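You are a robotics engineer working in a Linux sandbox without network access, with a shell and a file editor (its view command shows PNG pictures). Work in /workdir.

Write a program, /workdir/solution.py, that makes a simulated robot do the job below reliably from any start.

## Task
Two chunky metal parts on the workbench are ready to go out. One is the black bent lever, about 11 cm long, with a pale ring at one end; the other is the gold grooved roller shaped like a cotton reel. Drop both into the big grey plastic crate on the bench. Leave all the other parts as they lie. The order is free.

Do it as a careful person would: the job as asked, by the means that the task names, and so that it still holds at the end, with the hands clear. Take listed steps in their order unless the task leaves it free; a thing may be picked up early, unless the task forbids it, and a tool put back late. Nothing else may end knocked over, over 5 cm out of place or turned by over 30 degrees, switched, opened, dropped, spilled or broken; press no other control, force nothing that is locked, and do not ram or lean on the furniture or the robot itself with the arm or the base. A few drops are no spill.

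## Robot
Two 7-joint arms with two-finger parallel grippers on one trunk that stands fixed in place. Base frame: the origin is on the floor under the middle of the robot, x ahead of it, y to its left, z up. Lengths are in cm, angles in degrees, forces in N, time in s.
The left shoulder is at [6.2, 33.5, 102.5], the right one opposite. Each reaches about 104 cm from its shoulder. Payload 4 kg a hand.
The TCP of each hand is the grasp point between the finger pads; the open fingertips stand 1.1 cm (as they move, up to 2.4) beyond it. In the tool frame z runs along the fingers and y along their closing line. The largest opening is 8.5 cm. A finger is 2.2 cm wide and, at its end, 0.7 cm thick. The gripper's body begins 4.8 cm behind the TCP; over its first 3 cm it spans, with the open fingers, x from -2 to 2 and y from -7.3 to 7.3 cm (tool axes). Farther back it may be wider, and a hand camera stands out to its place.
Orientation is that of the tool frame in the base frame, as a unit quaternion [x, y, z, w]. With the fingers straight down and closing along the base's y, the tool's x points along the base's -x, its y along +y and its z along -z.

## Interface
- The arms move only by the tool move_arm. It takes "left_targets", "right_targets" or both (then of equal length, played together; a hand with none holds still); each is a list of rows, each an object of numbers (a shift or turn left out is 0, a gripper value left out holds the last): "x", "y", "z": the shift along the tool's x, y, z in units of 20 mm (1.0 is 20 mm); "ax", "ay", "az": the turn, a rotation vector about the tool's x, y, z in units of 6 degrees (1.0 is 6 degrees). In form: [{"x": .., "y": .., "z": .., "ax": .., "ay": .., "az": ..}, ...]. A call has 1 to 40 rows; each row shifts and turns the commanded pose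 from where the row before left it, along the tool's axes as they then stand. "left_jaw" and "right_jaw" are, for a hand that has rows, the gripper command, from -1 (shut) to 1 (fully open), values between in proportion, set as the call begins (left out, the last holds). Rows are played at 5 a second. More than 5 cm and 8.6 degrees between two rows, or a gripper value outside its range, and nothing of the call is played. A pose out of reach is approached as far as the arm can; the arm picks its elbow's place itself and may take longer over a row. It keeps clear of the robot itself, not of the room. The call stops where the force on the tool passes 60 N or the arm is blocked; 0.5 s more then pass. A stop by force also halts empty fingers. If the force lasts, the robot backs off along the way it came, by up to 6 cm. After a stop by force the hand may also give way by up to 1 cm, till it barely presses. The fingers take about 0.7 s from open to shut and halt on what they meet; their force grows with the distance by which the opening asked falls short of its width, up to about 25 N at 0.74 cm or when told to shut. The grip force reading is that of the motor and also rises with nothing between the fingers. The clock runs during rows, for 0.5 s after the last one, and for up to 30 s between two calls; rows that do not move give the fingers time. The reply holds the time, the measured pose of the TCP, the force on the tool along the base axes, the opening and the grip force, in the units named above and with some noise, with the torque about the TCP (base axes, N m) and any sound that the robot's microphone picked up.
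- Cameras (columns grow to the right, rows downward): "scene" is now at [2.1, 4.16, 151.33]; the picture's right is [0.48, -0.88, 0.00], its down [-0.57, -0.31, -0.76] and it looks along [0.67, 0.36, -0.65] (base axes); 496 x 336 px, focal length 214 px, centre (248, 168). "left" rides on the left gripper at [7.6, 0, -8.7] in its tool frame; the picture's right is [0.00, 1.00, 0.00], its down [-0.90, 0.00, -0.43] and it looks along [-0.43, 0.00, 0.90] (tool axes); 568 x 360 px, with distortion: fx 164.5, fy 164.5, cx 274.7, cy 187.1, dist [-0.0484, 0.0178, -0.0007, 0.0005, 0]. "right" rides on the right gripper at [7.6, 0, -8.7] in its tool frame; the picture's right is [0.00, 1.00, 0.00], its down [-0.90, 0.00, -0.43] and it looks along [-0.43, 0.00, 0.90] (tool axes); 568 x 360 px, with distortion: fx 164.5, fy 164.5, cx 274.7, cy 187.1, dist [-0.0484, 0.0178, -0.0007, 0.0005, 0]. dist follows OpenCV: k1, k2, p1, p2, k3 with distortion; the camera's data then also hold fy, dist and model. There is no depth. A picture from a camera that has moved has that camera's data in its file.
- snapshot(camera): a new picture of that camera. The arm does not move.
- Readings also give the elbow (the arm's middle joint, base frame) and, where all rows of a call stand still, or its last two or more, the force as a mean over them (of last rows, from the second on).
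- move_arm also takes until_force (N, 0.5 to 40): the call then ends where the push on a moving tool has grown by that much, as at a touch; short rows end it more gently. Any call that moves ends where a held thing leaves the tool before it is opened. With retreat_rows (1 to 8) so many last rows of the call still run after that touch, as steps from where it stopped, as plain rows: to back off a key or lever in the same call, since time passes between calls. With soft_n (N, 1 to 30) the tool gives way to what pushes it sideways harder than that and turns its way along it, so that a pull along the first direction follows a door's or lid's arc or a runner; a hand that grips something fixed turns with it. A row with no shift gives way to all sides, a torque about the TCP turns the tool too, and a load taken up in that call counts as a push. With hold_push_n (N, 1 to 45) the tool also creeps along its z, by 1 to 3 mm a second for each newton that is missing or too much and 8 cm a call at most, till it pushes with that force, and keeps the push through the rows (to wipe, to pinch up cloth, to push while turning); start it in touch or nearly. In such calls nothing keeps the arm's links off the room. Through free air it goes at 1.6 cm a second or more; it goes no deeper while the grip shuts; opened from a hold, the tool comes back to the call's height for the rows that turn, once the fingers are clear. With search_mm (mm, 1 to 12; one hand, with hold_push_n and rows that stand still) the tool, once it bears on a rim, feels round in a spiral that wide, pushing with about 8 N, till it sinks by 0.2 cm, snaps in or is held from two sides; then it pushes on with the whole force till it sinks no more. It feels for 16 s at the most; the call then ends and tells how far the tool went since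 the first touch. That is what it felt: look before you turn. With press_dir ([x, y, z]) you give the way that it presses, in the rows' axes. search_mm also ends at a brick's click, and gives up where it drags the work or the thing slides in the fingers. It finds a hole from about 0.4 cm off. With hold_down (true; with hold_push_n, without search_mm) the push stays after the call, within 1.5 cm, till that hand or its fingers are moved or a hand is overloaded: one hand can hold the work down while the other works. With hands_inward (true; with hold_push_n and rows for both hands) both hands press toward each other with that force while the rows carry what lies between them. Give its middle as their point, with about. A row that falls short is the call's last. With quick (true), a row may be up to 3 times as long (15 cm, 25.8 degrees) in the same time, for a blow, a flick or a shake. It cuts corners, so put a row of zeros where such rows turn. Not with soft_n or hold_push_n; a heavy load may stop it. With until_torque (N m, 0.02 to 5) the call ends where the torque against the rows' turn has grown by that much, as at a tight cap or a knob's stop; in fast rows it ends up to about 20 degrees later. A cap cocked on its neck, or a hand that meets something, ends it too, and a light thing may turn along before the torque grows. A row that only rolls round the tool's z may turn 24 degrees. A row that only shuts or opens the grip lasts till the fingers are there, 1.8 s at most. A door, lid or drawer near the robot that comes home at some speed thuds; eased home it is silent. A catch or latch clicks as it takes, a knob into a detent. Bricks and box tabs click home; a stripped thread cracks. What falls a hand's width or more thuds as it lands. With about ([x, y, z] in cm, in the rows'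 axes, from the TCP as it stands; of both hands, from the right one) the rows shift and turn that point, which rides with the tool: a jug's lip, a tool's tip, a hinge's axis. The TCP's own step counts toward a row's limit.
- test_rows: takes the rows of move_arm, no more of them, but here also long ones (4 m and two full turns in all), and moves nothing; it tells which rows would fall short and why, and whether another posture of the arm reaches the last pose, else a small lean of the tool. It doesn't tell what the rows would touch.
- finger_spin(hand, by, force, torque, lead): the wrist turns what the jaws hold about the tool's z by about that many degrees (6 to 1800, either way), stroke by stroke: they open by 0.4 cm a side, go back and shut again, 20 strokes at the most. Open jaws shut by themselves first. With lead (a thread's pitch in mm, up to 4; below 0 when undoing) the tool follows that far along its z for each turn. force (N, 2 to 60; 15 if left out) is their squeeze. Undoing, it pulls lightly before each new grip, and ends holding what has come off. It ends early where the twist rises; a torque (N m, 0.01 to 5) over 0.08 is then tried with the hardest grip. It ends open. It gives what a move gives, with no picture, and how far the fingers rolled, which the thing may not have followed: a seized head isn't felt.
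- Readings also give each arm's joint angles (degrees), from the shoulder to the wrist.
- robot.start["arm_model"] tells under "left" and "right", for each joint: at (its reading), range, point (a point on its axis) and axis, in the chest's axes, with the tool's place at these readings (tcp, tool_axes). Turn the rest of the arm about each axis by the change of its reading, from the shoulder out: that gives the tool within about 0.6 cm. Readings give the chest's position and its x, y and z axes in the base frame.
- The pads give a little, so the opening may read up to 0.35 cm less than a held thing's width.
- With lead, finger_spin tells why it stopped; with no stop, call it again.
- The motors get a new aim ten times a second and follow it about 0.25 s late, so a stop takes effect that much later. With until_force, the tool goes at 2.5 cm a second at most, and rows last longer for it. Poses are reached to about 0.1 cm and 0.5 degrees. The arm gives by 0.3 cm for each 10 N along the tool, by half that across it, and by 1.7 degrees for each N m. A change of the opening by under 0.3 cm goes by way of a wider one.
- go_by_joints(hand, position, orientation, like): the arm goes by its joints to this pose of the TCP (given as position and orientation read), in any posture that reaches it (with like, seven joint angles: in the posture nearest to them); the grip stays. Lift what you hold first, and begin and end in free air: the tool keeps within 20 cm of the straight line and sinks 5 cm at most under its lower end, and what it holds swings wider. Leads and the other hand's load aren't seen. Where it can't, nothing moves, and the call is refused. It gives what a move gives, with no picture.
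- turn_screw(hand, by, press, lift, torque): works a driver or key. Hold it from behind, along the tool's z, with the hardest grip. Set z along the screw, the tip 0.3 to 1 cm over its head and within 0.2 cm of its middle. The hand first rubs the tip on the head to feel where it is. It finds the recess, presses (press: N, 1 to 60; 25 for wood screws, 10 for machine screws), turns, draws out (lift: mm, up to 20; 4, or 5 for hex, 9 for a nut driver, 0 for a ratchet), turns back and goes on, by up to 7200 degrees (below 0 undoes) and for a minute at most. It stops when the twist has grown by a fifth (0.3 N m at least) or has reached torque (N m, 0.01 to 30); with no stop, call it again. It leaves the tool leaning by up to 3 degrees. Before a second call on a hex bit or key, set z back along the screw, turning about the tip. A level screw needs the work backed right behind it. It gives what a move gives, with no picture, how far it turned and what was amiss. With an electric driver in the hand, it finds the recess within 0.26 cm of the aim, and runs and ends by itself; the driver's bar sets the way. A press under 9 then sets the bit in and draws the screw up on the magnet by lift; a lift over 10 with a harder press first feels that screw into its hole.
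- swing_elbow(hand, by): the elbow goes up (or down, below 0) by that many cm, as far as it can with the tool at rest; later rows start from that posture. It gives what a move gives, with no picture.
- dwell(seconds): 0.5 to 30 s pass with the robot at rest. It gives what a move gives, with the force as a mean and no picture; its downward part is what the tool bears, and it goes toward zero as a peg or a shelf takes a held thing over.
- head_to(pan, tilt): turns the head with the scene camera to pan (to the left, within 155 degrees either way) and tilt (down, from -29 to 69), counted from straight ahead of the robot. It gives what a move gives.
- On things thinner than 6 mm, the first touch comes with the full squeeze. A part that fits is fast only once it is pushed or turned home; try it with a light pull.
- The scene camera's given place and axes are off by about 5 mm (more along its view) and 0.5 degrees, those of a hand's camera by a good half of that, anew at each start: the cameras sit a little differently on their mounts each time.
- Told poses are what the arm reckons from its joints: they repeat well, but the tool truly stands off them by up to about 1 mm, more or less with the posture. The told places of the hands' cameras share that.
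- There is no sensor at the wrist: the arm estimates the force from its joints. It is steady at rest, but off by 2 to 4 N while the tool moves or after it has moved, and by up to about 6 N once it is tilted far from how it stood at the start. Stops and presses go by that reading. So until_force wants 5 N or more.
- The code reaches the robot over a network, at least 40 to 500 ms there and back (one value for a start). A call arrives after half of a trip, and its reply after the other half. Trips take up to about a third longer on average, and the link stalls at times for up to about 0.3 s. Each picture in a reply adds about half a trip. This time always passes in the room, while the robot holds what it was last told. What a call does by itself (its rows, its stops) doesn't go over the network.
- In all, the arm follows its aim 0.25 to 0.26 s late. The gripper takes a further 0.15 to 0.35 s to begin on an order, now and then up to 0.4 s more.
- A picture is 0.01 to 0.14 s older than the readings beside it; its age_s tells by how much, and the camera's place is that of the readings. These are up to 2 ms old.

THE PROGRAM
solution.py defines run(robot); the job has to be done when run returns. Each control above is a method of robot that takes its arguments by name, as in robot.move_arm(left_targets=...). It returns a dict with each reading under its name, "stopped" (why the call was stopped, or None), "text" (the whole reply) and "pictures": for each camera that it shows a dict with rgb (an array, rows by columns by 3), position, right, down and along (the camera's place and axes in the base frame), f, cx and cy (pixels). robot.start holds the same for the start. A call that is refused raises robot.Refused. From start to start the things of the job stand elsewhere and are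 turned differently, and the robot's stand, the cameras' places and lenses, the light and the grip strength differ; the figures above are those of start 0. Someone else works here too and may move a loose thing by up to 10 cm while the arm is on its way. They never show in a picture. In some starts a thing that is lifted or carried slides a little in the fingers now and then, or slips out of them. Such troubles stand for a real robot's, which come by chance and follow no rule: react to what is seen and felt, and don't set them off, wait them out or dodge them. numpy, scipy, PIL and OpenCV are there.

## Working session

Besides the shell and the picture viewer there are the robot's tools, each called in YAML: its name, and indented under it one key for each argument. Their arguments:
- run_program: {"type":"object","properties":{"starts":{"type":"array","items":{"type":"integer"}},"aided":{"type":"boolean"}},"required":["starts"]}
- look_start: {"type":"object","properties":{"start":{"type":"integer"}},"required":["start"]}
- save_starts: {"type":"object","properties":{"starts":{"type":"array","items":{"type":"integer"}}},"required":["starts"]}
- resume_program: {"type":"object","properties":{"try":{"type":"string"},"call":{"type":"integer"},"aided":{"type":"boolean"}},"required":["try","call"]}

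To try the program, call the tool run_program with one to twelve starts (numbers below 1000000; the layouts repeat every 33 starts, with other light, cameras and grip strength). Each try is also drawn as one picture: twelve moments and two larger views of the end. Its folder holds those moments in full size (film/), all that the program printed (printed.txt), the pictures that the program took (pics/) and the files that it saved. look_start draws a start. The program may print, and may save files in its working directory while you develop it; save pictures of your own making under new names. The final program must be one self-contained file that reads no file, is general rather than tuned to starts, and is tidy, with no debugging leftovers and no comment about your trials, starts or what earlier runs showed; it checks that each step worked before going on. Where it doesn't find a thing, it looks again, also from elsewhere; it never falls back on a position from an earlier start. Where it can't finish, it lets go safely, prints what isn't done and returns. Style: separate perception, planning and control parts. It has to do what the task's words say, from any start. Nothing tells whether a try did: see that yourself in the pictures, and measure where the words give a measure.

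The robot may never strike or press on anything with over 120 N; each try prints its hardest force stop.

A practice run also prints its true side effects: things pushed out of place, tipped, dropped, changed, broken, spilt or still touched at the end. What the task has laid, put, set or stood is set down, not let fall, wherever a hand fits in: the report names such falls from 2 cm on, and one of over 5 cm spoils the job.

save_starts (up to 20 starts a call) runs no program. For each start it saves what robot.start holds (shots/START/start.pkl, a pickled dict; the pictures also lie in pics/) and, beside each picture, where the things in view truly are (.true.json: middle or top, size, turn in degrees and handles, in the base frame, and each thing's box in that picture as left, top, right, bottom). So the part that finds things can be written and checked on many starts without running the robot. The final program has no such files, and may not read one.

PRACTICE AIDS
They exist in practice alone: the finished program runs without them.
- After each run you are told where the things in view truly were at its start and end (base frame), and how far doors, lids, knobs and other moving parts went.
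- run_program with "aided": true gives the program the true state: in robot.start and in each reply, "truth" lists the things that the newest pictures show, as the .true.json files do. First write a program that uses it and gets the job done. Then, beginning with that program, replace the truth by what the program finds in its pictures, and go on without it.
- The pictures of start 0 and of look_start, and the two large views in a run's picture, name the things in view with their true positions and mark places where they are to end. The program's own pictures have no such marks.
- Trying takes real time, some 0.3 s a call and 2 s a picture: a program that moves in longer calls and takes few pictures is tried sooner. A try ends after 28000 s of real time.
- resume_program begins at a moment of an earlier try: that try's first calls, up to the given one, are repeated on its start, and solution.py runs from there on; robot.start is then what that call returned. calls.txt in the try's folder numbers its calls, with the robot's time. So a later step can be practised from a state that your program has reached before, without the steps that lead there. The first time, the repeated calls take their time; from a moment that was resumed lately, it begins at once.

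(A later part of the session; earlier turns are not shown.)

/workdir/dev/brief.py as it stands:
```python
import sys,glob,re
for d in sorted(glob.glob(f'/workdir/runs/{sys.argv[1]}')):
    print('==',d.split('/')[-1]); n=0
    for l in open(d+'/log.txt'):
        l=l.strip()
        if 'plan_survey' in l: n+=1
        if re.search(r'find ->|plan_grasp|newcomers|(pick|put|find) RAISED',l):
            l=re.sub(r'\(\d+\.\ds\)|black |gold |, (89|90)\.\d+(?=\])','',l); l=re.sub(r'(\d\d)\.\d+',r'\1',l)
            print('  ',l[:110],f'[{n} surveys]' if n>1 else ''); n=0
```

run_program:
  starts: [219,220,221,222,223,224,225,226,227,230,206,198]

```text
start 219: the program ran to its end; ended at 163 s after 107 calls; force stops 0; side effects: none; picture: runs/022_start219/film.png
truly, at the start (base frame, cm): bell crank lever middle [77.1, 2.9, 91.1], turned -90.0 degrees; spares box top [54.0, 34.0, 90.4], turned -90.0 degrees; grooved roller middle [76.3, -23.0, 91.0], turned 79.0 degrees; grey tote middle [54.0, 34.0, 99.0], turned -90.0 degrees
truly, at the end (base frame, cm): bell crank lever middle [57.2, 29.2, 91.5], turned -56.0 degrees; grooved roller middle [54.1, 36.3, 91.4], turned 103.0 degrees; vice tommy bar middle [34.0, 80.0, 94.0], slid to 0.0 (shut -6.6, open 4.6); vice screw middle [34.3, 81.0, 94.0], turned to 0.0 degrees (shut -2700.0, open 4140.0); vice jaw middle [41.9, 81.0, 95.3], slid to 0.0 (shut -3.0, open 4.6); steel mounting plate middle [50.0, 61.0, 90.4], turned -90.0 degrees
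truly, parts that move: vice tommy bar slides from -66 (shut) to 46 (open) mm: 0 at the start, 0 to 0 on the way, 0 at the end; vice screw turns from -2700 (shut) to 4140 (open) degrees: 0 at the start, 0 to 0 on the way, 0 at the end; vice jaw slides from -30 (shut) to 46 (open) mm: 0 at the start, 0 to 0 on the way, 0 at the end; press ram slides from 0 (shut) to 68 (open) mm: -0 at the start, -0 to -0 on the way, -0 at the end; press lever turns from 0 (shut) to 150 (open) degrees: -0 at the start, -0 to -0 on the way, -0 at the end; blue coil spring end slides from 0 (shut) to 34 (open) mm: -0 at the start, -0 to -0 on the way, -0 at the end; gold coil spring end slides from 0 (shut) to 39 (open) mm: -0 at the start, -0 to -0 on the way, -0 at the end; silver coil spring end slides from 0 (shut) to 36 (open) mm: -0 at the start, -0 to -0 on the way, -0 at the end
The black lever is in the crate.
The gold roller is in the crate.

start 220: the program ran to its end; ended at 180 s after 103 calls; force stops 0; side effects: none; picture: runs/022_start220/film.png
truly, at the start (base frame, cm): bell crank lever middle [72.1, 2.9, 91.1], turned -90.0 degrees; spares box top [49.0, 34.0, 90.4], turned -90.0 degrees; grooved roller middle [58.9, -7.7, 91.0], turned 47.0 degrees; grey tote middle [49.0, 34.0, 99.0], turned -90.0 degrees
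truly, at the end (base frame, cm): bell crank lever middle [48.4, 31.8, 91.5], turned -33.0 degrees; spares box top [49.0, 34.0, 90.4], turned -90.0 degrees; grooved roller middle [48.9, 43.9, 91.4], turned 98.0 degrees; vice jaw middle [36.9, 81.0, 95.3], slid to 0.0 (shut -3.0, open 4.6); vice tommy bar middle [29.0, 80.0, 94.0], slid to 0.0 (shut -6.6, open 4.6); vice screw middle [29.3, 81.0, 94.0], turned to 0.0 degrees (shut -2700.0, open 4140.0); steel mounting plate middle [45.0, 61.0, 90.4], turned -90.0 degrees
truly, parts that move: vice jaw slides from -30 (shut) to 46 (open) mm: 0 at the start, 0 to 0 on the way, 0 at the end; vice tommy bar slides from -66 (shut) to 46 (open) mm: 0 at the start, 0 to 0 on the way, 0 at the end; vice screw turns from -2700 (shut) to 4140 (open) degrees: 0 at the start, 0 to 0 on the way, 0 at the end; press lever turns from 0 (shut) to 150 (open) degrees: -0 at the start, -0 to -0 on the way, -0 at the end; press ram slides from 0 (shut) to 68 (open) mm: -0 at the start, -0 to -0 on the way, -0 at the end; blue coil spring end slides from 0 (shut) to 34 (open) mm: -0 at the start, -0 to -0 on the way, -0 at the end; gold coil spring end slides from 0 (shut) to 39 (open) mm: -0 at the start, -0 to -0 on the way, -0 at the end
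The black lever is in the crate.
The gold roller is in the crate.

start 221: the program ran to its end; ended at 165 s after 102 calls; force stops 0; side effects: none; picture: runs/022_start221/film.png
truly, at the start (base frame, cm): bell crank lever middle [77.1, -2.1, 91.1], turned -90.0 degrees; spares box top [54.0, 29.0, 90.4], turned -90.0 degrees; grooved roller middle [70.9, -23.5, 91.0], turned 18.0 degrees; grey tote middle [54.0, 29.0, 99.0], turned -90.0 degrees
truly, at the end (base frame, cm): bell crank lever middle [54.0, 26.9, 91.5], turned -37.0 degrees; grooved roller middle [57.1, 38.9, 91.4], turned 63.0 degrees; vice tommy bar middle [34.0, 75.0, 94.0], slid to 0.0 (shut -6.6, open 4.6); vice screw middle [34.3, 76.0, 94.0], turned to 0.0 degrees (shut -2700.0, open 4140.0); vice jaw middle [41.9, 76.0, 95.3], slid to 0.0 (shut -3.0, open 4.6); steel mounting plate middle [50.0, 56.0, 90.4], turned -90.0 degrees
truly, parts that move: vice tommy bar slides from -66 (shut) to 46 (open) mm: 0 at the start, 0 to 0 on the way, 0 at the end; vice screw turns from -2700 (shut) to 4140 (open) degrees: 0 at the start, 0 to 0 on the way, 0 at the end; vice jaw slides from -30 (shut) to 46 (open) mm: 0 at the start, 0 to 0 on the way, 0 at the end; press ram slides from 0 (shut) to 68 (open) mm: -0 at the start, -0 to -0 on the way, -0 at the end; press lever turns from 0 (shut) to 150 (open) degrees: -0 at the start, -0 to -0 on the way, -0 at the end; blue coil spring end slides from 0 (shut) to 34 (open) mm: -0 at the start, -0 to -0 on the way, -0 at the end; gold coil spring end slides from 0 (shut) to 39 (open) mm: -0 at the start, -0 to -0 on the way, -0 at the end
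The black lever is in the crate.
The gold roller is in the crate.

start 222: the program ran to its end; ended at 158 s after 104 calls; force stops 0; side effects: none; picture: runs/022_start222/film.png
truly, at the start (base frame, cm): bell crank lever middle [77.1, -2.1, 91.1], turned -90.0 degrees; spares box top [54.0, 29.0, 90.4], turned -90.0 degrees; grey tote middle [54.0, 29.0, 99.0], turned -90.0 degrees; blue coil spring end middle [74.0, -37.5, 95.1], slid to -0.0 (shut 0.0, open 3.4); blue coil spring middle [74.0, -37.5, 91.7], turned -90.0 degrees
truly, at the end (base frame, cm): bell crank lever middle [53.7, 26.7, 91.5], turned -38.0 degrees; grooved roller middle [57.0, 38.8, 91.4], turned 119.0 degrees; vice tommy bar middle [34.0, 75.0, 94.0], slid to 0.0 (shut -6.6, open 4.6); vice screw middle [34.3, 76.0, 94.0], turned to 0.0 degrees (shut -2700.0, open 4140.0); vice jaw middle [41.9, 76.0, 95.3], slid to 0.0 (shut -3.0, open 4.6); steel mounting plate middle [50.0, 56.0, 90.4], turned -90.0 degrees
truly, parts that move: blue coil spring end slides from 0 (shut) to 34 (open) mm: -0 at the start, -0 to -0 on the way, -0 at the end; vice tommy bar slides from -66 (shut) to 46 (open) mm: 0 at the start, 0 to 0 on the way, 0 at the end; vice screw turns from -2700 (shut) to 4140 (open) degrees: 0 at the start, 0 to 0 on the way, 0 at the end; vice jaw slides from -30 (shut) to 46 (open) mm: 0 at the start, 0 to 0 on the way, 0 at the end; press ram slides from 0 (shut) to 68 (open) mm: -0 at the start, -0 to -0 on the way, -0 at the end; press lever turns from 0 (shut) to 150 (open) degrees: -0 at the start, -0 to -0 on the way, -0 at the end; gold coil spring end slides from 0 (shut) to 39 (open) mm: -0 at the start, -0 to -0 on the way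, -0 at the end
The black lever is in the crate.
The gold roller is in the crate.

start 223: the program ran to its end; ended at 228 s after 146 calls; force stops 0; side effects: none; picture: runs/022_start223/film.png
truly, at the start (base frame, cm): bell crank lever middle [82.1, -7.1, 91.1], turned -90.0 degrees; spares box top [59.0, 24.0, 90.4], turned -90.0 degrees; grooved roller middle [82.5, -27.9, 91.0], turned 165.0 degrees; grey tote middle [59.0, 24.0, 99.0], turned -90.0 degrees
truly, at the end (base frame, cm): grooved roller middle [61.7, 29.5, 91.4], turned -134.0 degrees; vice tommy bar middle [39.0, 70.0, 94.0], slid to 0.0 (shut -6.6, open 4.6); vice screw middle [39.3, 71.0, 94.0], turned to 0.0 degrees (shut -2700.0, open 4140.0); vice jaw middle [46.9, 71.0, 95.3], slid to 0.0 (shut -3.0, open 4.6)
truly, parts that move: vice tommy bar slides from -66 (shut) to 46 (open) mm: 0 at the start, 0 to 0 on the way, 0 at the end; vice screw turns from -2700 (shut) to 4140 (open) degrees: 0 at the start, 0 to 0 on the way, 0 at the end; vice jaw slides from -30 (shut) to 46 (open) mm: 0 at the start, 0 to 0 on the way, 0 at the end; press ram slides from 0 (shut) to 68 (open) mm: -0 at the start, -0 to -0 on the way, -0 at the end; blue coil spring end slides from 0 (shut) to 34 (open) mm: -0 at the start, -0 to -0 on the way, -0 at the end; gold coil spring end slides from 0 (shut) to 39 (open) mm: -0 at the start, -0 to -0 on the way, -0 at the end; silver coil spring end slides from 0 (shut) to 36 (open) mm: -0 at the start, -0 to -0 on the way, -0 at the end; press lever turns from 0 (shut) to 150 (open) degrees: -0 at the start, -0 to -0 on the way, -0 at the end
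The black lever: it slipped as it was lifted. Looking again.
The black lever: the fingers met something on the way down. Looking again.
The black lever is in the crate.
The gold roller is in the crate.

start 224: the program ran to its end; ended at 178 s after 125 calls; force stops 0; side effects: none; picture: runs/022_start224/film.png
truly, at the start (base frame, cm): bell crank lever middle [82.1, -2.1, 91.1], turned -90.0 degrees; spares box top [59.0, 29.0, 90.4], turned -90.0 degrees; grooved roller middle [75.4, -25.4, 91.0], turned 167.0 degrees; grey tote middle [59.0, 29.0, 99.0], turned -90.0 degrees
truly, at the end (base frame, cm): bell crank lever middle [61.7, 26.9, 91.5], turned -40.0 degrees; grooved roller middle [59.0, 36.7, 91.4], turned -119.0 degrees; vice tommy bar middle [39.0, 75.0, 94.0], slid to 0.0 (shut -6.6, open 4.6); vice screw middle [39.3, 76.0, 94.0], turned to 0.0 degrees (shut -2700.0, open 4140.0); vice jaw middle [46.9, 76.0, 95.3], slid to 0.0 (shut -3.0, open 4.6)
truly, parts that move: vice tommy bar slides from -66 (shut) to 46 (open) mm: 0 at the start, 0 to 0 on the way, 0 at the end; vice screw turns from -2700 (shut) to 4140 (open) degrees: 0 at the start, 0 to 0 on the way, 0 at the end; vice jaw slides from -30 (shut) to 46 (open) mm: 0 at the start, 0 to 0 on the way, 0 at the end; press ram slides from 0 (shut) to 68 (open) mm: -0 at the start, -0 to -0 on the way, -0 at the end; blue coil spring end slides from 0 (shut) to 34 (open) mm: -0 at the start, -0 to -0 on the way, -0 at the end; gold coil spring end slides from 0 (shut) to 39 (open) mm: -0 at the start, -0 to -0 on the way, -0 at the end; press lever turns from 0 (shut) to 150 (open) degrees: -0 at the start, -0 to -0 on the way, -0 at the end; silver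 coil spring end slides from 0 (shut) to 36 (open) mm: -0 at the start, -0 to -0 on the way, -0 at the end
The gold roller: it is no longer where it was. Looking again.
The black lever is in the crate.
The gold roller is in the crate.

start 225: the program ran to its end; ended at 297 s after 192 calls; force stops 0; side effects: none; picture: runs/022_start225/film.png
truly, at the start (base frame, cm): bell crank lever middle [82.1, -2.1, 91.1], turned -90.0 degrees; spares box top [59.0, 29.0, 90.4], turned -90.0 degrees; grooved roller middle [73.2, 2.1, 91.0], turned -14.0 degrees; grey tote middle [59.0, 29.0, 99.0], turned -90.0 degrees
truly, at the end (base frame, cm): spares box top [59.0, 29.0, 90.4], turned -90.0 degrees; grooved roller middle [61.7, 26.6, 91.4], turned -17.0 degrees
truly, parts that move: vice tommy bar slides from -66 (shut) to 46 (open) mm: 0 at the start, 0 to 0 on the way, 0 at the end; vice screw turns from -2700 (shut) to 4140 (open) degrees: 0 at the start, 0 to 0 on the way, 0 at the end; vice jaw slides from -30 (shut) to 46 (open) mm: 0 at the start, 0 to 0 on the way, 0 at the end; press ram slides from 0 (shut) to 68 (open) mm: -0 at the start, -0 to -0 on the way, -0 at the end; blue coil spring end slides from 0 (shut) to 34 (open) mm: -0 at the start, -0 to -0 on the way, -0 at the end; gold coil spring end slides from 0 (shut) to 39 (open) mm: -0 at the start, -0 to -0 on the way, -0 at the end; silver coil spring end slides from 0 (shut) to 36 (open) mm: -0 at the start, -0 to -0 on the way, -0 at the end; press lever turns from 0 (shut) to 150 (open) degrees: -0 at the start, -0 to -0 on the way, -0 at the end
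The black lever: stopped in row 9 (right hand): the held thing left the tool; the commanded pose is now the measured one. Looking again.
The black lever is in the crate.
The gold roller is in the crate.

start 226: the program ran to its end; ended at 170 s after 114 calls; force stops 0; side effects: none; picture: runs/022_start226/film.png
truly, at the start (base frame, cm): bell crank lever middle [77.1, -2.1, 91.1], turned -90.0 degrees; spares box top [54.0, 29.0, 90.4], turned -90.0 degrees; grooved roller middle [79.0, -27.9, 91.0], turned 105.0 degrees; grey tote middle [54.0, 29.0, 99.0], turned -90.0 degrees
truly, at the end (base frame, cm): bell crank lever middle [54.4, 27.9, 91.5], turned -30.0 degrees; grooved roller middle [56.7, 38.9, 91.4], turned 136.0 degrees; vice tommy bar middle [34.0, 75.0, 94.0], slid to 0.0 (shut -6.6, open 4.6); vice screw middle [34.3, 76.0, 94.0], turned to 0.0 degrees (shut -2700.0, open 4140.0); vice jaw middle [41.9, 76.0, 95.3], slid to 0.0 (shut -3.0, open 4.6); steel mounting plate middle [50.0, 56.0, 90.4], turned -90.0 degrees
truly, parts that move: vice tommy bar slides from -66 (shut) to 46 (open) mm: 0 at the start, 0 to 0 on the way, 0 at the end; vice screw turns from -2700 (shut) to 4140 (open) degrees: 0 at the start, 0 to 0 on the way, 0 at the end; vice jaw slides from -30 (shut) to 46 (open) mm: 0 at the start, 0 to 0 on the way, 0 at the end; press ram slides from 0 (shut) to 68 (open) mm: -0 at the start, -0 to -0 on the way, -0 at the end; press lever turns from 0 (shut) to 150 (open) degrees: -0 at the start, -0 to -0 on the way, -0 at the end; blue coil spring end slides from 0 (shut) to 34 (open) mm: -0 at the start, -0 to -0 on the way, -0 at the end; gold coil spring end slides from 0 (shut) to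 39 (open) mm: -0 at the start, -0 to -0 on the way, -0 at the end; silver coil spring end slides from 0 (shut) to 36 (open) mm: -0 at the start, -0 to -0 on the way, -0 at the end
The gold roller: it is no longer where it was. Looking again.
The black lever is in the crate.
The gold roller is in the crate.

start 227: the program ran to its end; ended at 178 s after 103 calls; force stops 0; side effects: none; picture: runs/022_start227/film.png
truly, at the start (base frame, cm): bell crank lever middle [77.1, -7.1, 91.1], turned -90.0 degrees; spares box top [54.0, 24.0, 90.4], turned -90.0 degrees; grooved roller middle [71.1, -30.8, 91.0], turned -72.0 degrees; grey tote middle [54.0, 24.0, 99.0], turned -90.0 degrees
truly, at the end (base frame, cm): bell crank lever middle [54.1, 19.6, 91.5], turned -43.0 degrees; grooved roller middle [57.2, 31.2, 91.4], turned -20.0 degrees; vice tommy bar middle [34.0, 70.0, 94.0], slid to 0.0 (shut -6.6, open 4.6); vice jaw middle [41.9, 71.0, 95.3], slid to 0.0 (shut -3.0, open 4.6); steel mounting plate middle [50.0, 51.0, 90.4], turned -90.0 degrees
truly, parts that move: vice tommy bar slides from -66 (shut) to 46 (open) mm: 0 at the start, 0 to 0 on the way, 0 at the end; vice screw turns from -2700 (shut) to 4140 (open) degrees: 0 at the start, 0 to 0 on the way, 0 at the end; vice jaw slides from -30 (shut) to 46 (open) mm: 0 at the start, 0 to 0 on the way, 0 at the end; press ram slides from 0 (shut) to 68 (open) mm: -0 at the start, -0 to -0 on the way, -0 at the end; press lever turns from 0 (shut) to 150 (open) degrees: -0 at the start, -0 to -0 on the way, -0 at the end; blue coil spring end slides from 0 (shut) to 34 (open) mm: -0 at the start, -0 to -0 on the way, -0 at the end; gold coil spring end slides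 from 0 (shut) to 39 (open) mm: -0 at the start, -0 to -0 on the way, -0 at the end; silver coil spring end slides from 0 (shut) to 36 (open) mm: -0 at the start, -0 to -0 on the way, -0 at the end
The black lever is in the crate.
The gold roller is in the crate.

start 230: the program ran to its end; ended at 174 s after 103 calls; force stops 0; side effects: none; picture: runs/022_start230/film.png
truly, at the start (base frame, cm): bell crank lever middle [72.1, 2.9, 91.1], turned -90.0 degrees; spares box top [49.0, 34.0, 90.4], turned -90.0 degrees; grooved roller middle [74.1, -26.0, 91.0], turned -168.0 degrees; grey tote middle [49.0, 34.0, 99.0], turned -90.0 degrees
truly, at the end (base frame, cm): bell crank lever middle [47.2, 31.6, 91.5], turned -33.0 degrees; spares box top [49.0, 34.0, 90.4], turned -90.0 degrees; grooved roller middle [49.0, 44.0, 91.4], turned -107.0 degrees; vice jaw middle [36.9, 81.0, 95.3], slid to 0.0 (shut -3.0, open 4.6); vice tommy bar middle [29.0, 80.0, 94.0], slid to 0.0 (shut -6.6, open 4.6); vice screw middle [29.3, 81.0, 94.0], turned to 0.0 degrees (shut -2700.0, open 4140.0); steel mounting plate middle [45.0, 61.0, 90.4], turned -90.0 degrees
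truly, parts that move: vice jaw slides from -30 (shut) to 46 (open) mm: 0 at the start, 0 to 0 on the way, 0 at the end; vice tommy bar slides from -66 (shut) to 46 (open) mm: 0 at the start, 0 to 0 on the way, 0 at the end; vice screw turns from -2700 (shut) to 4140 (open) degrees: 0 at the start, 0 to 0 on the way, 0 at the end; press lever turns from 0 (shut) to 150 (open) degrees: -0 at the start, -0 to -0 on the way, -0 at the end; press ram slides from 0 (shut) to 68 (open) mm: -0 at the start, -0 to -0 on the way, -0 at the end; blue coil spring end slides from 0 (shut) to 34 (open) mm: -0 at the start, -0 to -0 on the way, -0 at the end; gold coil spring end slides from 0 (shut) to 39 (open) mm: -0 at the start, -0 to -0 on the way, -0 at the end; silver coil spring end slides from 0 (shut) to 36 (open) mm: -0 at the start, -0 to -0 on the way, -0 at the end
The black lever is in the crate.
The gold roller is in the crate.

start 206: the program ran to its end; ended at 180 s after 119 calls; force stops 0; side effects: none; picture: runs/022_start206/film.png
truly, at the start (base frame, cm): bell crank lever middle [53.0, -63.1, 91.1], turned -135.0 degrees; spares box top [58.7, -24.7, 90.4], turned -135.0 degrees; grooved roller middle [53.2, -88.9, 91.0], turned -5.0 degrees; grey tote middle [58.7, -24.7, 99.0], turned -135.0 degrees
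truly, at the end (base frame, cm): bell crank lever middle [55.3, -27.3, 91.5], turned -85.0 degrees; spares box top [58.7, -24.7, 90.4], turned -135.0 degrees; grooved roller middle [65.8, -21.4, 91.4], turned 55.0 degrees; ribbed rubber bush middle [40.3, -68.5, 90.8], turned -135.0 degrees; ribbed rubber bush middle [41.8, -66.8, 90.8], turned -88.0 degrees; ribbed rubber bush middle [43.7, -65.0, 90.8], turned -115.0 degrees; 22 mm lock nut middle [46.0, -63.0, 90.5], turned -57.0 degrees; blue coil spring end middle [25.8, -85.9, 95.1], slid to -0.0 (shut 0.0, open 3.4); 10 mm nylon spacer middle [49.0, -66.1, 90.5], turned -135.0 degrees; big ball stud middle [46.1, -74.3, 90.7], turned -132.0 degrees; lipped nylon washer middle [47.3, -72.8, 90.1], turned -135.0 degrees; scuffed nylon washer middle [49.5, -70.8, 90.1], turned -135.0 degrees; blue coil spring middle [25.8, -85.9, 91.7], turned -135.0 degrees; square slide pad middle [52.0, -68.6, 90.4], turned -131.0 degrees; gold coil spring end middle [59.8, -69.1, 95.9], slid to -0.0 (shut 0.0, open 3.9)
truly, parts that move: blue coil spring end slides from 0 (shut) to 34 (open) mm: -0 at the start, -0 to -0 on the way, -0 at the end; gold coil spring end slides from 0 (shut) to 39 (open) mm: -0 at the start, -0 to -0 on the way, -0 at the end; gauge lifting lever turns from 0 (shut) to 42 (open) degrees: -0 at the start, -0 to -0 on the way, -0 at the end; gauge power button slides from 0 (shut) to 3 (open) mm: -0 at the start, -0 to -0 on the way, -0 at the end; tester platen slides from 0 (shut) to 56 (open) mm: 0 at the start, 0 to 0 on the way, 0 at the end; press lever turns from 0 (shut) to 150 (open) degrees: -0 at the start, -0 to -0 on the way, -0 at the end; press ram slides from 0 (shut) to 68 (open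) mm: -0 at the start, -0 to -0 on the way, -0 at the end; gauge plunger slides from 0 (shut) to 36 (open) mm: -0 at the start, -0 to -0 on the way, -0 at the end
The gold roller: it is no longer where it was. Looking again.
The black lever is in the crate.
The gold roller is in the crate.

start 198: the program ran to its end; ended at 251 s after 167 calls; force stops 0; side effects: none; picture: runs/022_start198/film.png
truly, at the start (base frame, cm): bell crank lever middle [77.1, -2.1, 91.1], turned -90.0 degrees; spares box top [54.0, 29.0, 90.4], turned -90.0 degrees; grooved roller middle [63.7, -8.7, 91.0], turned 125.0 degrees; grey tote middle [54.0, 29.0, 99.0], turned -90.0 degrees; blue coil spring end middle [74.0, -37.5, 95.1], slid to -0.0 (shut 0.0, open 3.4); blue coil spring middle [74.0, -37.5, 91.7], turned -90.0 degrees
truly, at the end (base frame, cm): bell crank lever middle [53.6, 27.1, 91.5], turned -39.0 degrees; grooved roller middle [57.2, 39.5, 91.4], turned 154.0 degrees; vice tommy bar middle [34.0, 75.0, 94.0], slid to 0.0 (shut -6.6, open 4.6); vice screw middle [34.3, 76.0, 94.0], turned to 0.0 degrees (shut -2700.0, open 4140.0); vice jaw middle [41.9, 76.0, 95.3], slid to 0.0 (shut -3.0, open 4.6); steel mounting plate middle [50.0, 56.0, 90.4], turned -90.0 degrees
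truly, parts that move: blue coil spring end slides from 0 (shut) to 34 (open) mm: -0 at the start, -0 to -0 on the way, -0 at the end; vice tommy bar slides from -66 (shut) to 46 (open) mm: 0 at the start, 0 to 0 on the way, 0 at the end; vice screw turns from -2700 (shut) to 4140 (open) degrees: 0 at the start, 0 to 0 on the way, 0 at the end; vice jaw slides from -30 (shut) to 46 (open) mm: 0 at the start, 0 to 0 on the way, 0 at the end; press ram slides from 0 (shut) to 68 (open) mm: -0 at the start, -0 to -0 on the way, -0 at the end; press lever turns from 0 (shut) to 150 (open) degrees: -0 at the start, -0 to -0 on the way, -0 at the end; gold coil spring end slides from 0 (shut) to 39 (open) mm: -0 at the start, -0 to -0 on the way, -0 at the end
The gold roller: it is no longer where it was. Looking again.
The gold roller: stopped in row 7 (right hand): the held thing left the tool; the commanded pose is now the measured one. Looking again.
The gold roller: stopped in row 4 (right hand): the held thing left the tool; the commanded pose is now the measured one. Looking again.
The black lever is in the crate.
The gold roller is in the crate.
```

View /workdir/runs/022_start223/film.png

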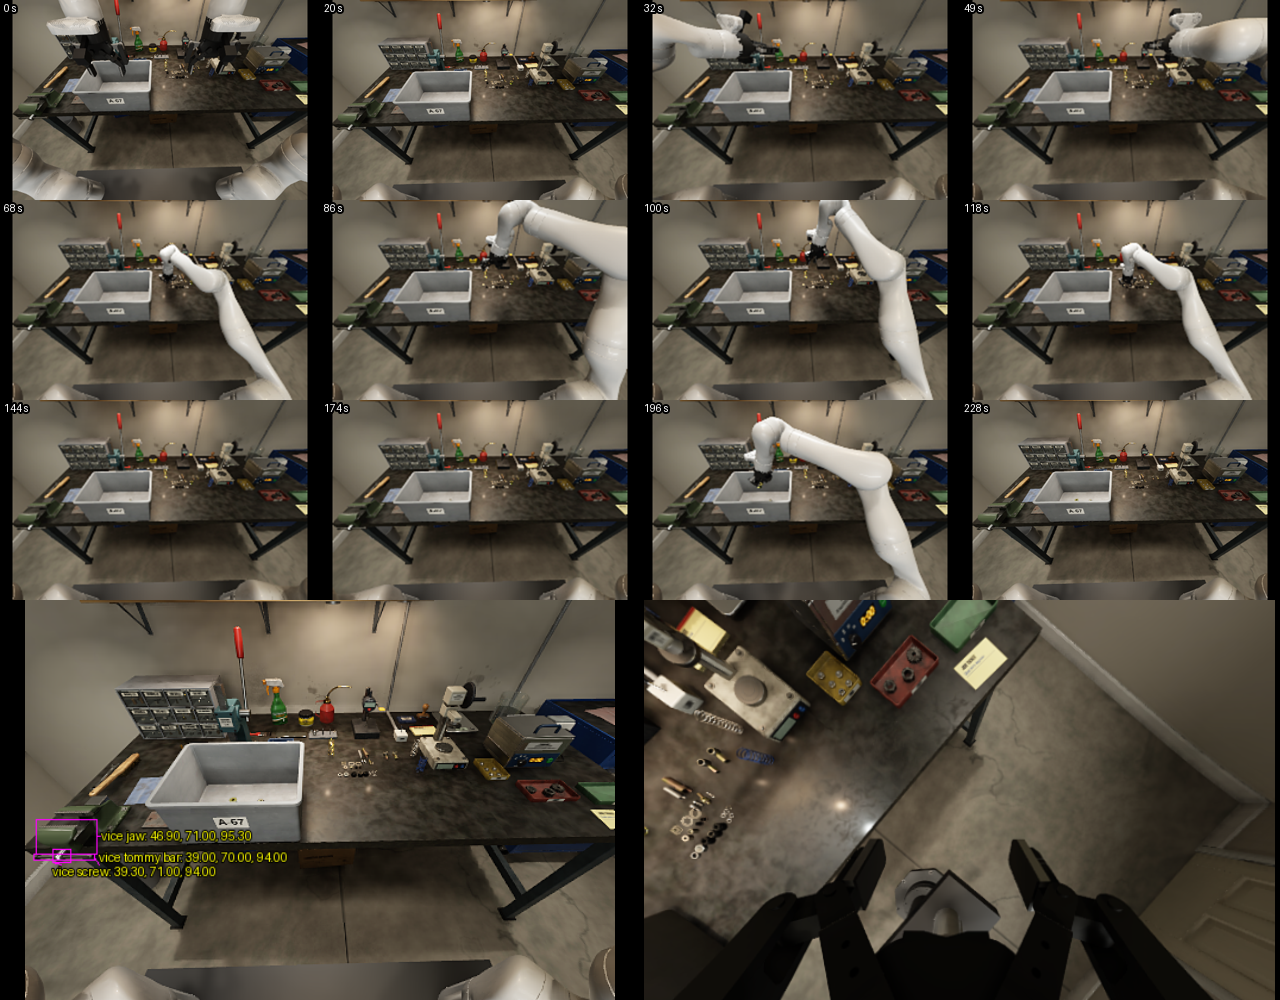

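View /workdir/runs/022_start225/film.png

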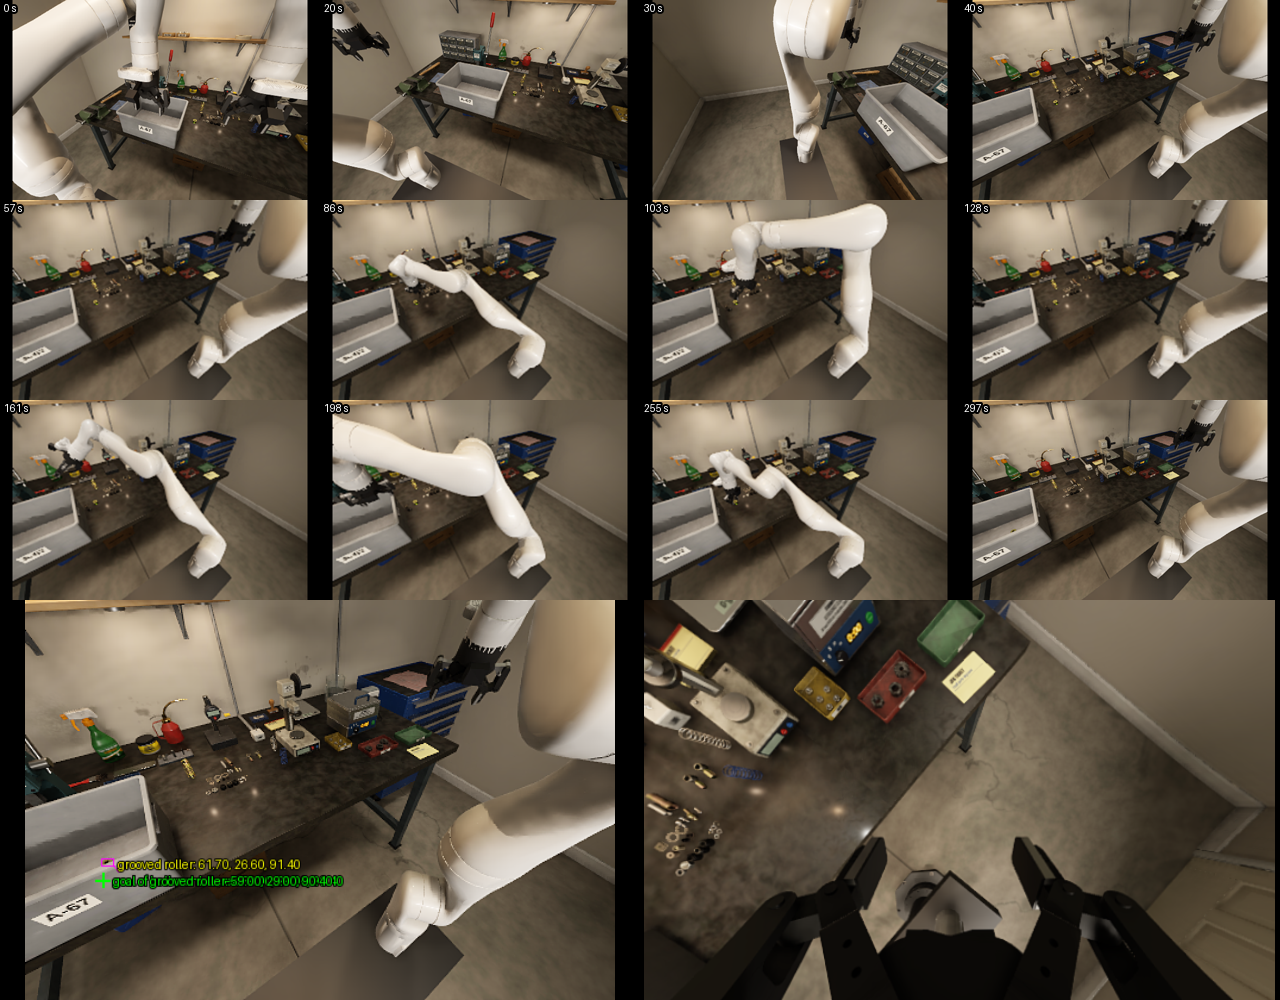

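```bash
cd /workdir && python dev/brief.py '022_start22[35]'; python dev/brief.py '022_start198'; ls runs/022_start223 runs/022_start223/pics | tail -30
```

```text
== 022_start223
   54 find -> <lever [81, -7.83] yaw 1 r-15 s0.84>  
   54 plan_grasp -> <right <[81, -7.6, 92] h-6 l24> w2.67>  
   73 pick RAISED it slipped as it was lifted 
   81 find -> <lever [76, -6.83] yaw 23 r-15 s0.81>  
   81 plan_grasp -> <right <[76, -6.5, 92] h26 l15> w2.57>  
   96 pick RAISED the fingers met something on the way down 
   105 find -> <lever [76, -6.79] yaw 22 r-15 s0.78>  
   105 plan_grasp -> <right <[76, -6.5, 92] h5 l15> w3.13>  
   153 find -> <lever [59, 16] yaw 40 r-15 s0.87>  
   166 find -> <roller [82, -28] yaw 0 r0 s0.80>  
   166 plan_grasp -> <right <[82, -28, 92] h0 l15> w2.70>  
   212 find -> <roller [61, 29] yaw 0 r0 s0.84>  
   212 find -> <roller [61, 29] yaw 0 r0 s0.84>  
   212 find -> <lever [59, 16] yaw 40 r-15 s0.93>  
== 022_start225
   72 find -> <lever [81, -2.92] yaw 1 r-15 s0.81>  
   72 plan_grasp -> <right <[81, -2.7, 92] h-6 l27> w2.67>  
   96 put RAISED stopped in row 9 (right hand): the held thing left the tool; the commanded pose is now the measu 
   113 newcomers -> [[68, 7.68], [69, 7.48], [71, 7.9]]  
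   191 find -> <lever [68, 7.45] yaw 18 r102 s0.80>  [6 surveys]
   191 plan_grasp -> <right <[67, 5.9, 92] h50 l51> w3.32>  
   234 find -> <lever [58, 36] yaw 76 r102 s0.86>  
   245 find -> <roller [73, 2.27] yaw 0 r0 s0.92>  
   245 plan_grasp -> <right <[73, 2.0, 92] h40 l15> w2.69>  
   280 find -> <roller [61, 26] yaw 0 r0 s0.90>  
   280 find -> <roller [61, 26] yaw 0 r0 s0.90>  
   280 find -> <lever [58, 36] yaw 76 r102 s0.89>  
== 022_start198
   54 find -> <lever [76, -2.8] yaw 1 r-15 s0.76>  
   54 plan_grasp -> <right <[76, -2.6, 92] h-5 l18> w2.67>  
   92 find -> <lever [53, 26] yaw 52 r-15 s0.93>  
   104 find -> <roller [63, -8.55] yaw 0 r0 s0.90>  
   104 plan_grasp -> <right <[63, -8.6, 92] h20 l9> w2.69>  
   117 pick RAISED it is no longer where it was 
   126 find -> <roller [64, -0.01] yaw 0 r0 s0.92>  
   126 plan_grasp -> <right <[64, -0.1, 92] h20 l15> w2.69>  
   145 put RAISED stopped in row 7 (right hand): the held thing left the tool; the commanded pose is now the meas 
   152 find -> <roller [63, -0.99] yaw 110 r90 s0.91>  
   152 plan_grasp -> <right <[63, -1.0, 92] h-10 l0> w3.39>  
   172 pick RAISED stopped in row 4 (right hand): the held thing left the tool; the commanded pose is now the mea 
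   186 find -> <roller [53, -2.15] yaw 0 r0 s0.88>  
   186 plan_grasp -> <right <[52, -2.3, 92] h30 l9> w2.70>  
   237 find -> <roller [57, 39] yaw 0 r0 s0.88>  
   237 find -> <roller [57, 39] yaw 0 r0 s0.88>  
   237 find -> <lever [53, 26] yaw 52 r-15 s0.93>  
098_right.json
098_right.png
103_right.json
103_right.png
108_right.json
108_right.png
123_left.json
123_left.png
125_left.json
125_left.png
127_left.json
127_left.png
133_left.json
133_left.png
135_left.json
135_left.png
137_left.json
137_left.png
146_right.json
146_right.png
150_right.json
150_right.png
155_right.json
155_right.png
166_right.json
166_right.png
168_right.json
168_right.png
170_right.json
170_right.png
```

```bash
cd /workdir && cat > dev/lastpics.py <<'EOF'
import sys,glob,cv2,numpy as np
tiles=[]
for d in sorted(sum([glob.glob(f'/workdir/runs/{p}') for p in sys.argv[2:]],[])):
    f=[p for p in sorted(glob.glob(d+'/pics/*.png')) if 'scene' not in p][-2]
    im=cv2.imread(f)[20:300,84:484].copy()
    cv2.putText(im,d.split('start')[-1],(5,22),0,0.8,(0,255,255),2); tiles.append(im)
n=min(3,len(tiles))
while len(tiles)%n: tiles.append(tiles[0]*0)
cv2.imwrite(sys.argv[1],np.vstack([np.hstack(tiles[i:i+n]) for i in range(0,len(tiles),n)]))
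EOF
python dev/lastpics.py /tmp/last022.png '022_start22[35]'; grep -v "move_arm\|snap\|swing\|go_by" runs/022_start225/log.txt | cut -c1-220 | head -90
```

```text
   9.7 measure_mount_error -> [-0.09, 0.06, 0.34] (0.1s)
  18.8 measure_mount_error -> [0.05, -0.02, 0.1] (0.2s)
  20.3    head_to right [30.6, -62.6, 128.5] open 8.51 F [2.0, -1.0, -1.0] J [-51, -5, -1, 72, 0, 88, 1]  
  20.3    refine <grey crate [55.93, 23.85, 90.0] yaw 179 r0 s0.45>
  20.3    refine <grey crate [60.79, 28.71, 90.0] yaw 269 r0 s0.50>
  20.3    refine <grey crate [57.04, 35.19, 90.0] yaw 180 r0 s0.40>
  22.1    head_to right [30.6, -62.6, 128.5] open 8.51 F [2.0, -1.0, -1.0] J [-51, -5, -1, 72, 0, 88, 1]  
  22.1    refine <grey crate [55.98, 23.98, 90.0] yaw 180 r0 s0.46>
  22.1    refine <grey crate [60.75, 29.05, 90.0] yaw 90 r0 s0.49>
  22.1    refine <grey crate [56.91, 35.26, 90.0] yaw 181 r0 s0.39>
  24.3    head_to right [30.6, -62.6, 128.5] open 8.51 F [2.0, -1.0, -1.0] J [-51, -5, -1, 72, 0, 88, 1]  
  24.3    refine <grey crate [60.79, 28.47, 90.0] yaw 89 r0 s0.51>
  24.3    refine <grey crate [55.81, 23.55, 90.0] yaw -1 r0 s0.43>
  24.3    refine <grey crate [56.74, 34.83, 90.0] yaw 1 r0 s0.37>
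  26.8    head_to right [30.6, -62.6, 128.5] open 8.51 F [2.0, -0.0, -1.0] J [-51, -5, -1, 72, 0, 88, 1]  
  26.8    refine <grey crate [55.88, 24.25, 90.0] yaw 180 r0 s0.51>
  26.8    refine <grey crate [60.65, 29.29, 90.0] yaw 90 r0 s0.52>
  26.8    refine <grey crate [52.79, -9.68, 90.0] yaw 181 r0 s0.26>
  29.8    head_to right [30.6, -62.6, 128.5] open 8.51 F [1.0, -1.0, -1.0] J [-51, -5, -1, 72, 0, 88, 1]  
  29.8    refine <grey crate [60.19, 29.39, 90.0] yaw 89 r0 s0.51>
  29.8    refine <grey crate [-11.21, 80.96, 90.0] yaw 269 r0 s0.44>
  29.8    refine <grey crate [-15.08, 75.92, 90.0] yaw 0 r0 s0.43>
  33.1    head_to right [30.6, -62.6, 128.5] open 8.51 F [2.0, -1.0, -1.0] J [-51, -5, -1, 72, 0, 88, 1]  
  33.1    refine <grey crate [-8.46, -87.03, 90.0] yaw 92 r0 s0.39>
  33.1    refine <grey crate [-14.19, -81.75, 90.0] yaw -0 r0 s0.37>
  33.1    refine <grey crate [29.52, -115.53, 90.0] yaw 36 r0 s0.36>
  37.1    head_to right [30.6, -62.6, 128.5] open 8.51 F [2.0, -1.0, -1.0] J [-51, -5, -1, 72, 0, 88, 1]  
  37.1    refine <grey crate [0.0, 75.92, 90.0] yaw 351 r0 s0.35>
  37.1    refine <grey crate [-24.36, 22.76, 90.0] yaw 90 r0 s0.35>
  37.1    refine <grey crate [-29.76, 17.96, 90.0] yaw 180 r0 s0.41>
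  40.4    head_to right [30.6, -62.6, 128.5] open 8.51 F [2.0, -1.0, -1.0] J [-51, -5, -1, 72, 0, 88, 1]  
  40.4    refine <grey crate [55.88, 24.25, 90.0] yaw 180 r0 s0.51>
  40.4    refine <grey crate [60.65, 29.29, 90.0] yaw 90 r0 s0.52>
  40.4    refine <grey crate [52.79, -9.59, 90.0] yaw 181 r0 s0.27>
  40.4 littered_spots -> [[81.15, -8.21, 90.0], [84.15, -47.71, 90.0]] (0.2s)
  64.9 plan_survey -> [right, [<[61.6, -14.8, 110.8] h19 l28>, <[67.3, -12.9, 110.8] h19 l28>, <[65.4, -7.2, 110.8] h19 l28>]] (0.1s)
  72.7 bench_height -> 90.06 (0.0s)
  72.7 sightings -> [<black lever [81.71, -2.92, 90.06] yaw 1 r-15 s0.81>, <black lever [81.7, -2.9, 90.06] yaw 0 r-15 s0.81>] (3.2s)
  72.7 sightings -> [<gold roller [73.33, 2.14, 90.06] yaw 0 r0 s0.90>, <gold roller [73.34, 2.13, 90.06] yaw 0 r0 s0.90>, <gold roller [73.19, 1.95, 90.06] yaw 154 r90 s0.68>] (0.4s)
  72.7 find -> <black lever [81.71, -2.92, 90.06] yaw 1 r-15 s0.81> (0.0s)
  72.7 plan_grasp -> <right <[81.0, -2.7, 92.7] h-6 l27> w2.67> (0.1s)
  72.7    gaps tall 3.84 small 0.56 crowd 0.20
  83.0    refine <black lever [81.78, -2.99, 90.06] yaw 1 r-15 s0.53>
  83.0 check_place -> [0.07, -0.07, 0.0] (0.0s)
  89.9 touch_down -> -0.10 (0.0s)
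  89.9    refine <black lever [81.78, -3.03, 90.06] yaw 0 r-15 s0.53>
  89.9 check_place -> [0.0, -0.04, 0.0] (0.0s)
  92.9 pick -> None (0.1s)
  92.9 plan_release -> <[61.6, 25.7, 93.1] h47 l25> (0.1s)
  92.9 plan_carry -> [<[65.9, 4.9, 115.9] h10 l28>, <[56.2, 19.9, 115.9] h47 l27>] (0.0s)
  96.3 carry RAISED stopped in row 9 (right hand): the held thing left the tool; the commanded pose is now the measured one
  96.3 put RAISED stopped in row 9 (right hand): the held thing left the tool; the commanded pose is now the measured one
  96.3 plan_survey -> [right, [<[46.8, -3.5, 110.8] h36 l28>, <[51.6, 0.1, 110.8] h36 l28>, <[55.1, -4.8, 110.8] h36 l28>]] (0.1s)
 102.7 sightings -> [] (3.3s)
 113.2    refine <black lever [68.78, 7.0, 90.06] yaw 13 r-15 s0.39>
 113.2    refine <black lever [64.95, 5.81, 90.06] yaw 8 r-15 s0.36>
 113.2    refine <black lever [90.59, -38.81, 90.06] yaw 171 r-15 s0.39>
 113.2    refine <black lever [71.56, 8.49, 90.06] yaw 185 r-15 s0.41>
 113.2    refine <black lever [91.97, 0.25, 90.06] yaw 160 r-15 s0.30>
 113.2    refine <black lever [68.15, 7.68, 90.06] yaw 27 r74 s0.51>
 113.2    refine <black lever [99.02, -3.78, 90.06] yaw 199 r74 s0.28>
 113.2    refine <black lever [117.42, 4.73, 90.06] yaw 175 r74 s0.30>
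 113.2    refine <black lever [74.21, 3.45, 90.06] yaw 18 r74 s0.36>
 113.2    refine <black lever [87.6, -2.92, 90.06] yaw 186 r74 s0.47>
 113.2    refine <black lever [69.9, 7.48, 90.06] yaw 25 r102 s0.47>
 113.2    refine <black lever [117.92, 5.32, 90.06] yaw 190 r102 s0.20>
 113.2    refine <black lever [88.12, -1.03, 90.06] yaw -5 r102 s0.43>
 113.2    refine <black lever [100.26, -3.55, 90.06] yaw 318 r102 s0.14>
 113.2    refine <black lever [65.81, 6.74, 90.06] yaw 46 r102 s0.30>
 113.2    refine <black lever [69.96, 6.88, 90.06] yaw 189 r-137 s0.44>
 113.2    refine <black lever [89.14, -38.48, 90.06] yaw 343 r-137 s0.32>
 113.2    refine <black lever [118.74, 14.11, 90.06] yaw 5 r-137 s0.27>
 113.2    refine <black lever [65.06, 6.72, 90.06] yaw 17 r-137 s0.36>
 113.2    refine <black lever [79.41, -40.72, 90.06] yaw 347 r-137 s0.29>
 113.2    refine <black lever [70.13, 8.0, 90.06] yaw 178 r-163 s0.34>
 113.2    refine <black lever [66.18, 7.86, 90.06] yaw 15 r-163 s0.32>
 113.2    refine <black lever [90.03, -38.65, 90.06] yaw 336 r-163 s0.30>
 113.2    refine <black lever [108.58, -15.87, 90.06] yaw 320 r-163 s0.38>
 113.2    refine <black lever [71.58, 7.9, 90.06] yaw 346 r-163 s0.44>
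 113.2 newcomers -> [[68.15, 7.68, 90.06], [69.9, 7.48, 90.06], [71.58, 7.9, 90.06]] (0.6s)
 113.2 plan_survey -> [left, [<[54.7, 25.3, 110.8] h-45 l28>, <[59.0, 21.1, 110.8] h-45 l28>, <[63.2, 25.3, 110.8] h-45 l28>]] (0.1s)
 122.3 sightings -> [] (2.7s)
 122.3 plan_survey -> [right, [<[64.0, -17.6, 110.8] h81 l28>, <[65.0, -11.7, 110.8] h81 l28>, <[59.0, -10.7, 110.8] h81 l28>]] (0.1s)
 142.7 sightings -> [] (3.2s)
 142.7 plan_survey -> [right, [<[70.0, 6.8, 116.7] h62 l52>, <[72.8, 12.1, 116.7] h62 l52>, <[78.1, 9.3, 116.7] h62 l52>]] (0.2s)
 156.0 sightings -> [<black lever [68.7, 7.49, 90.06] yaw 18 r102 s0.60>, <black lever [68.74, 7.44, 90.06] yaw 12 r74 s0.45>] (2.7s)
 156.0 plan_survey -> [right, [<[41.4, -10.4, 110.8] h33 l28>, <[46.4, -7.1, 110.8] h33 l28>, <[43.1, -2.1, 110.8] h33 l28>]] (0.1s)
 168.9 sightings -> [<black lever [88.14, -15.62, 90.06] yaw 3 r102 s0.44>] (2.5s)
 168.9 plan_survey -> [right, [<[66.3, -13.0, 110.8] h83 l28>, <[67.0, -7.0, 110.8] h83 l28>, <[61.0, -6.3, 110.8] h83 l28>]] (0.1s)
 180.4 sightings -> [] (2.5s)
```

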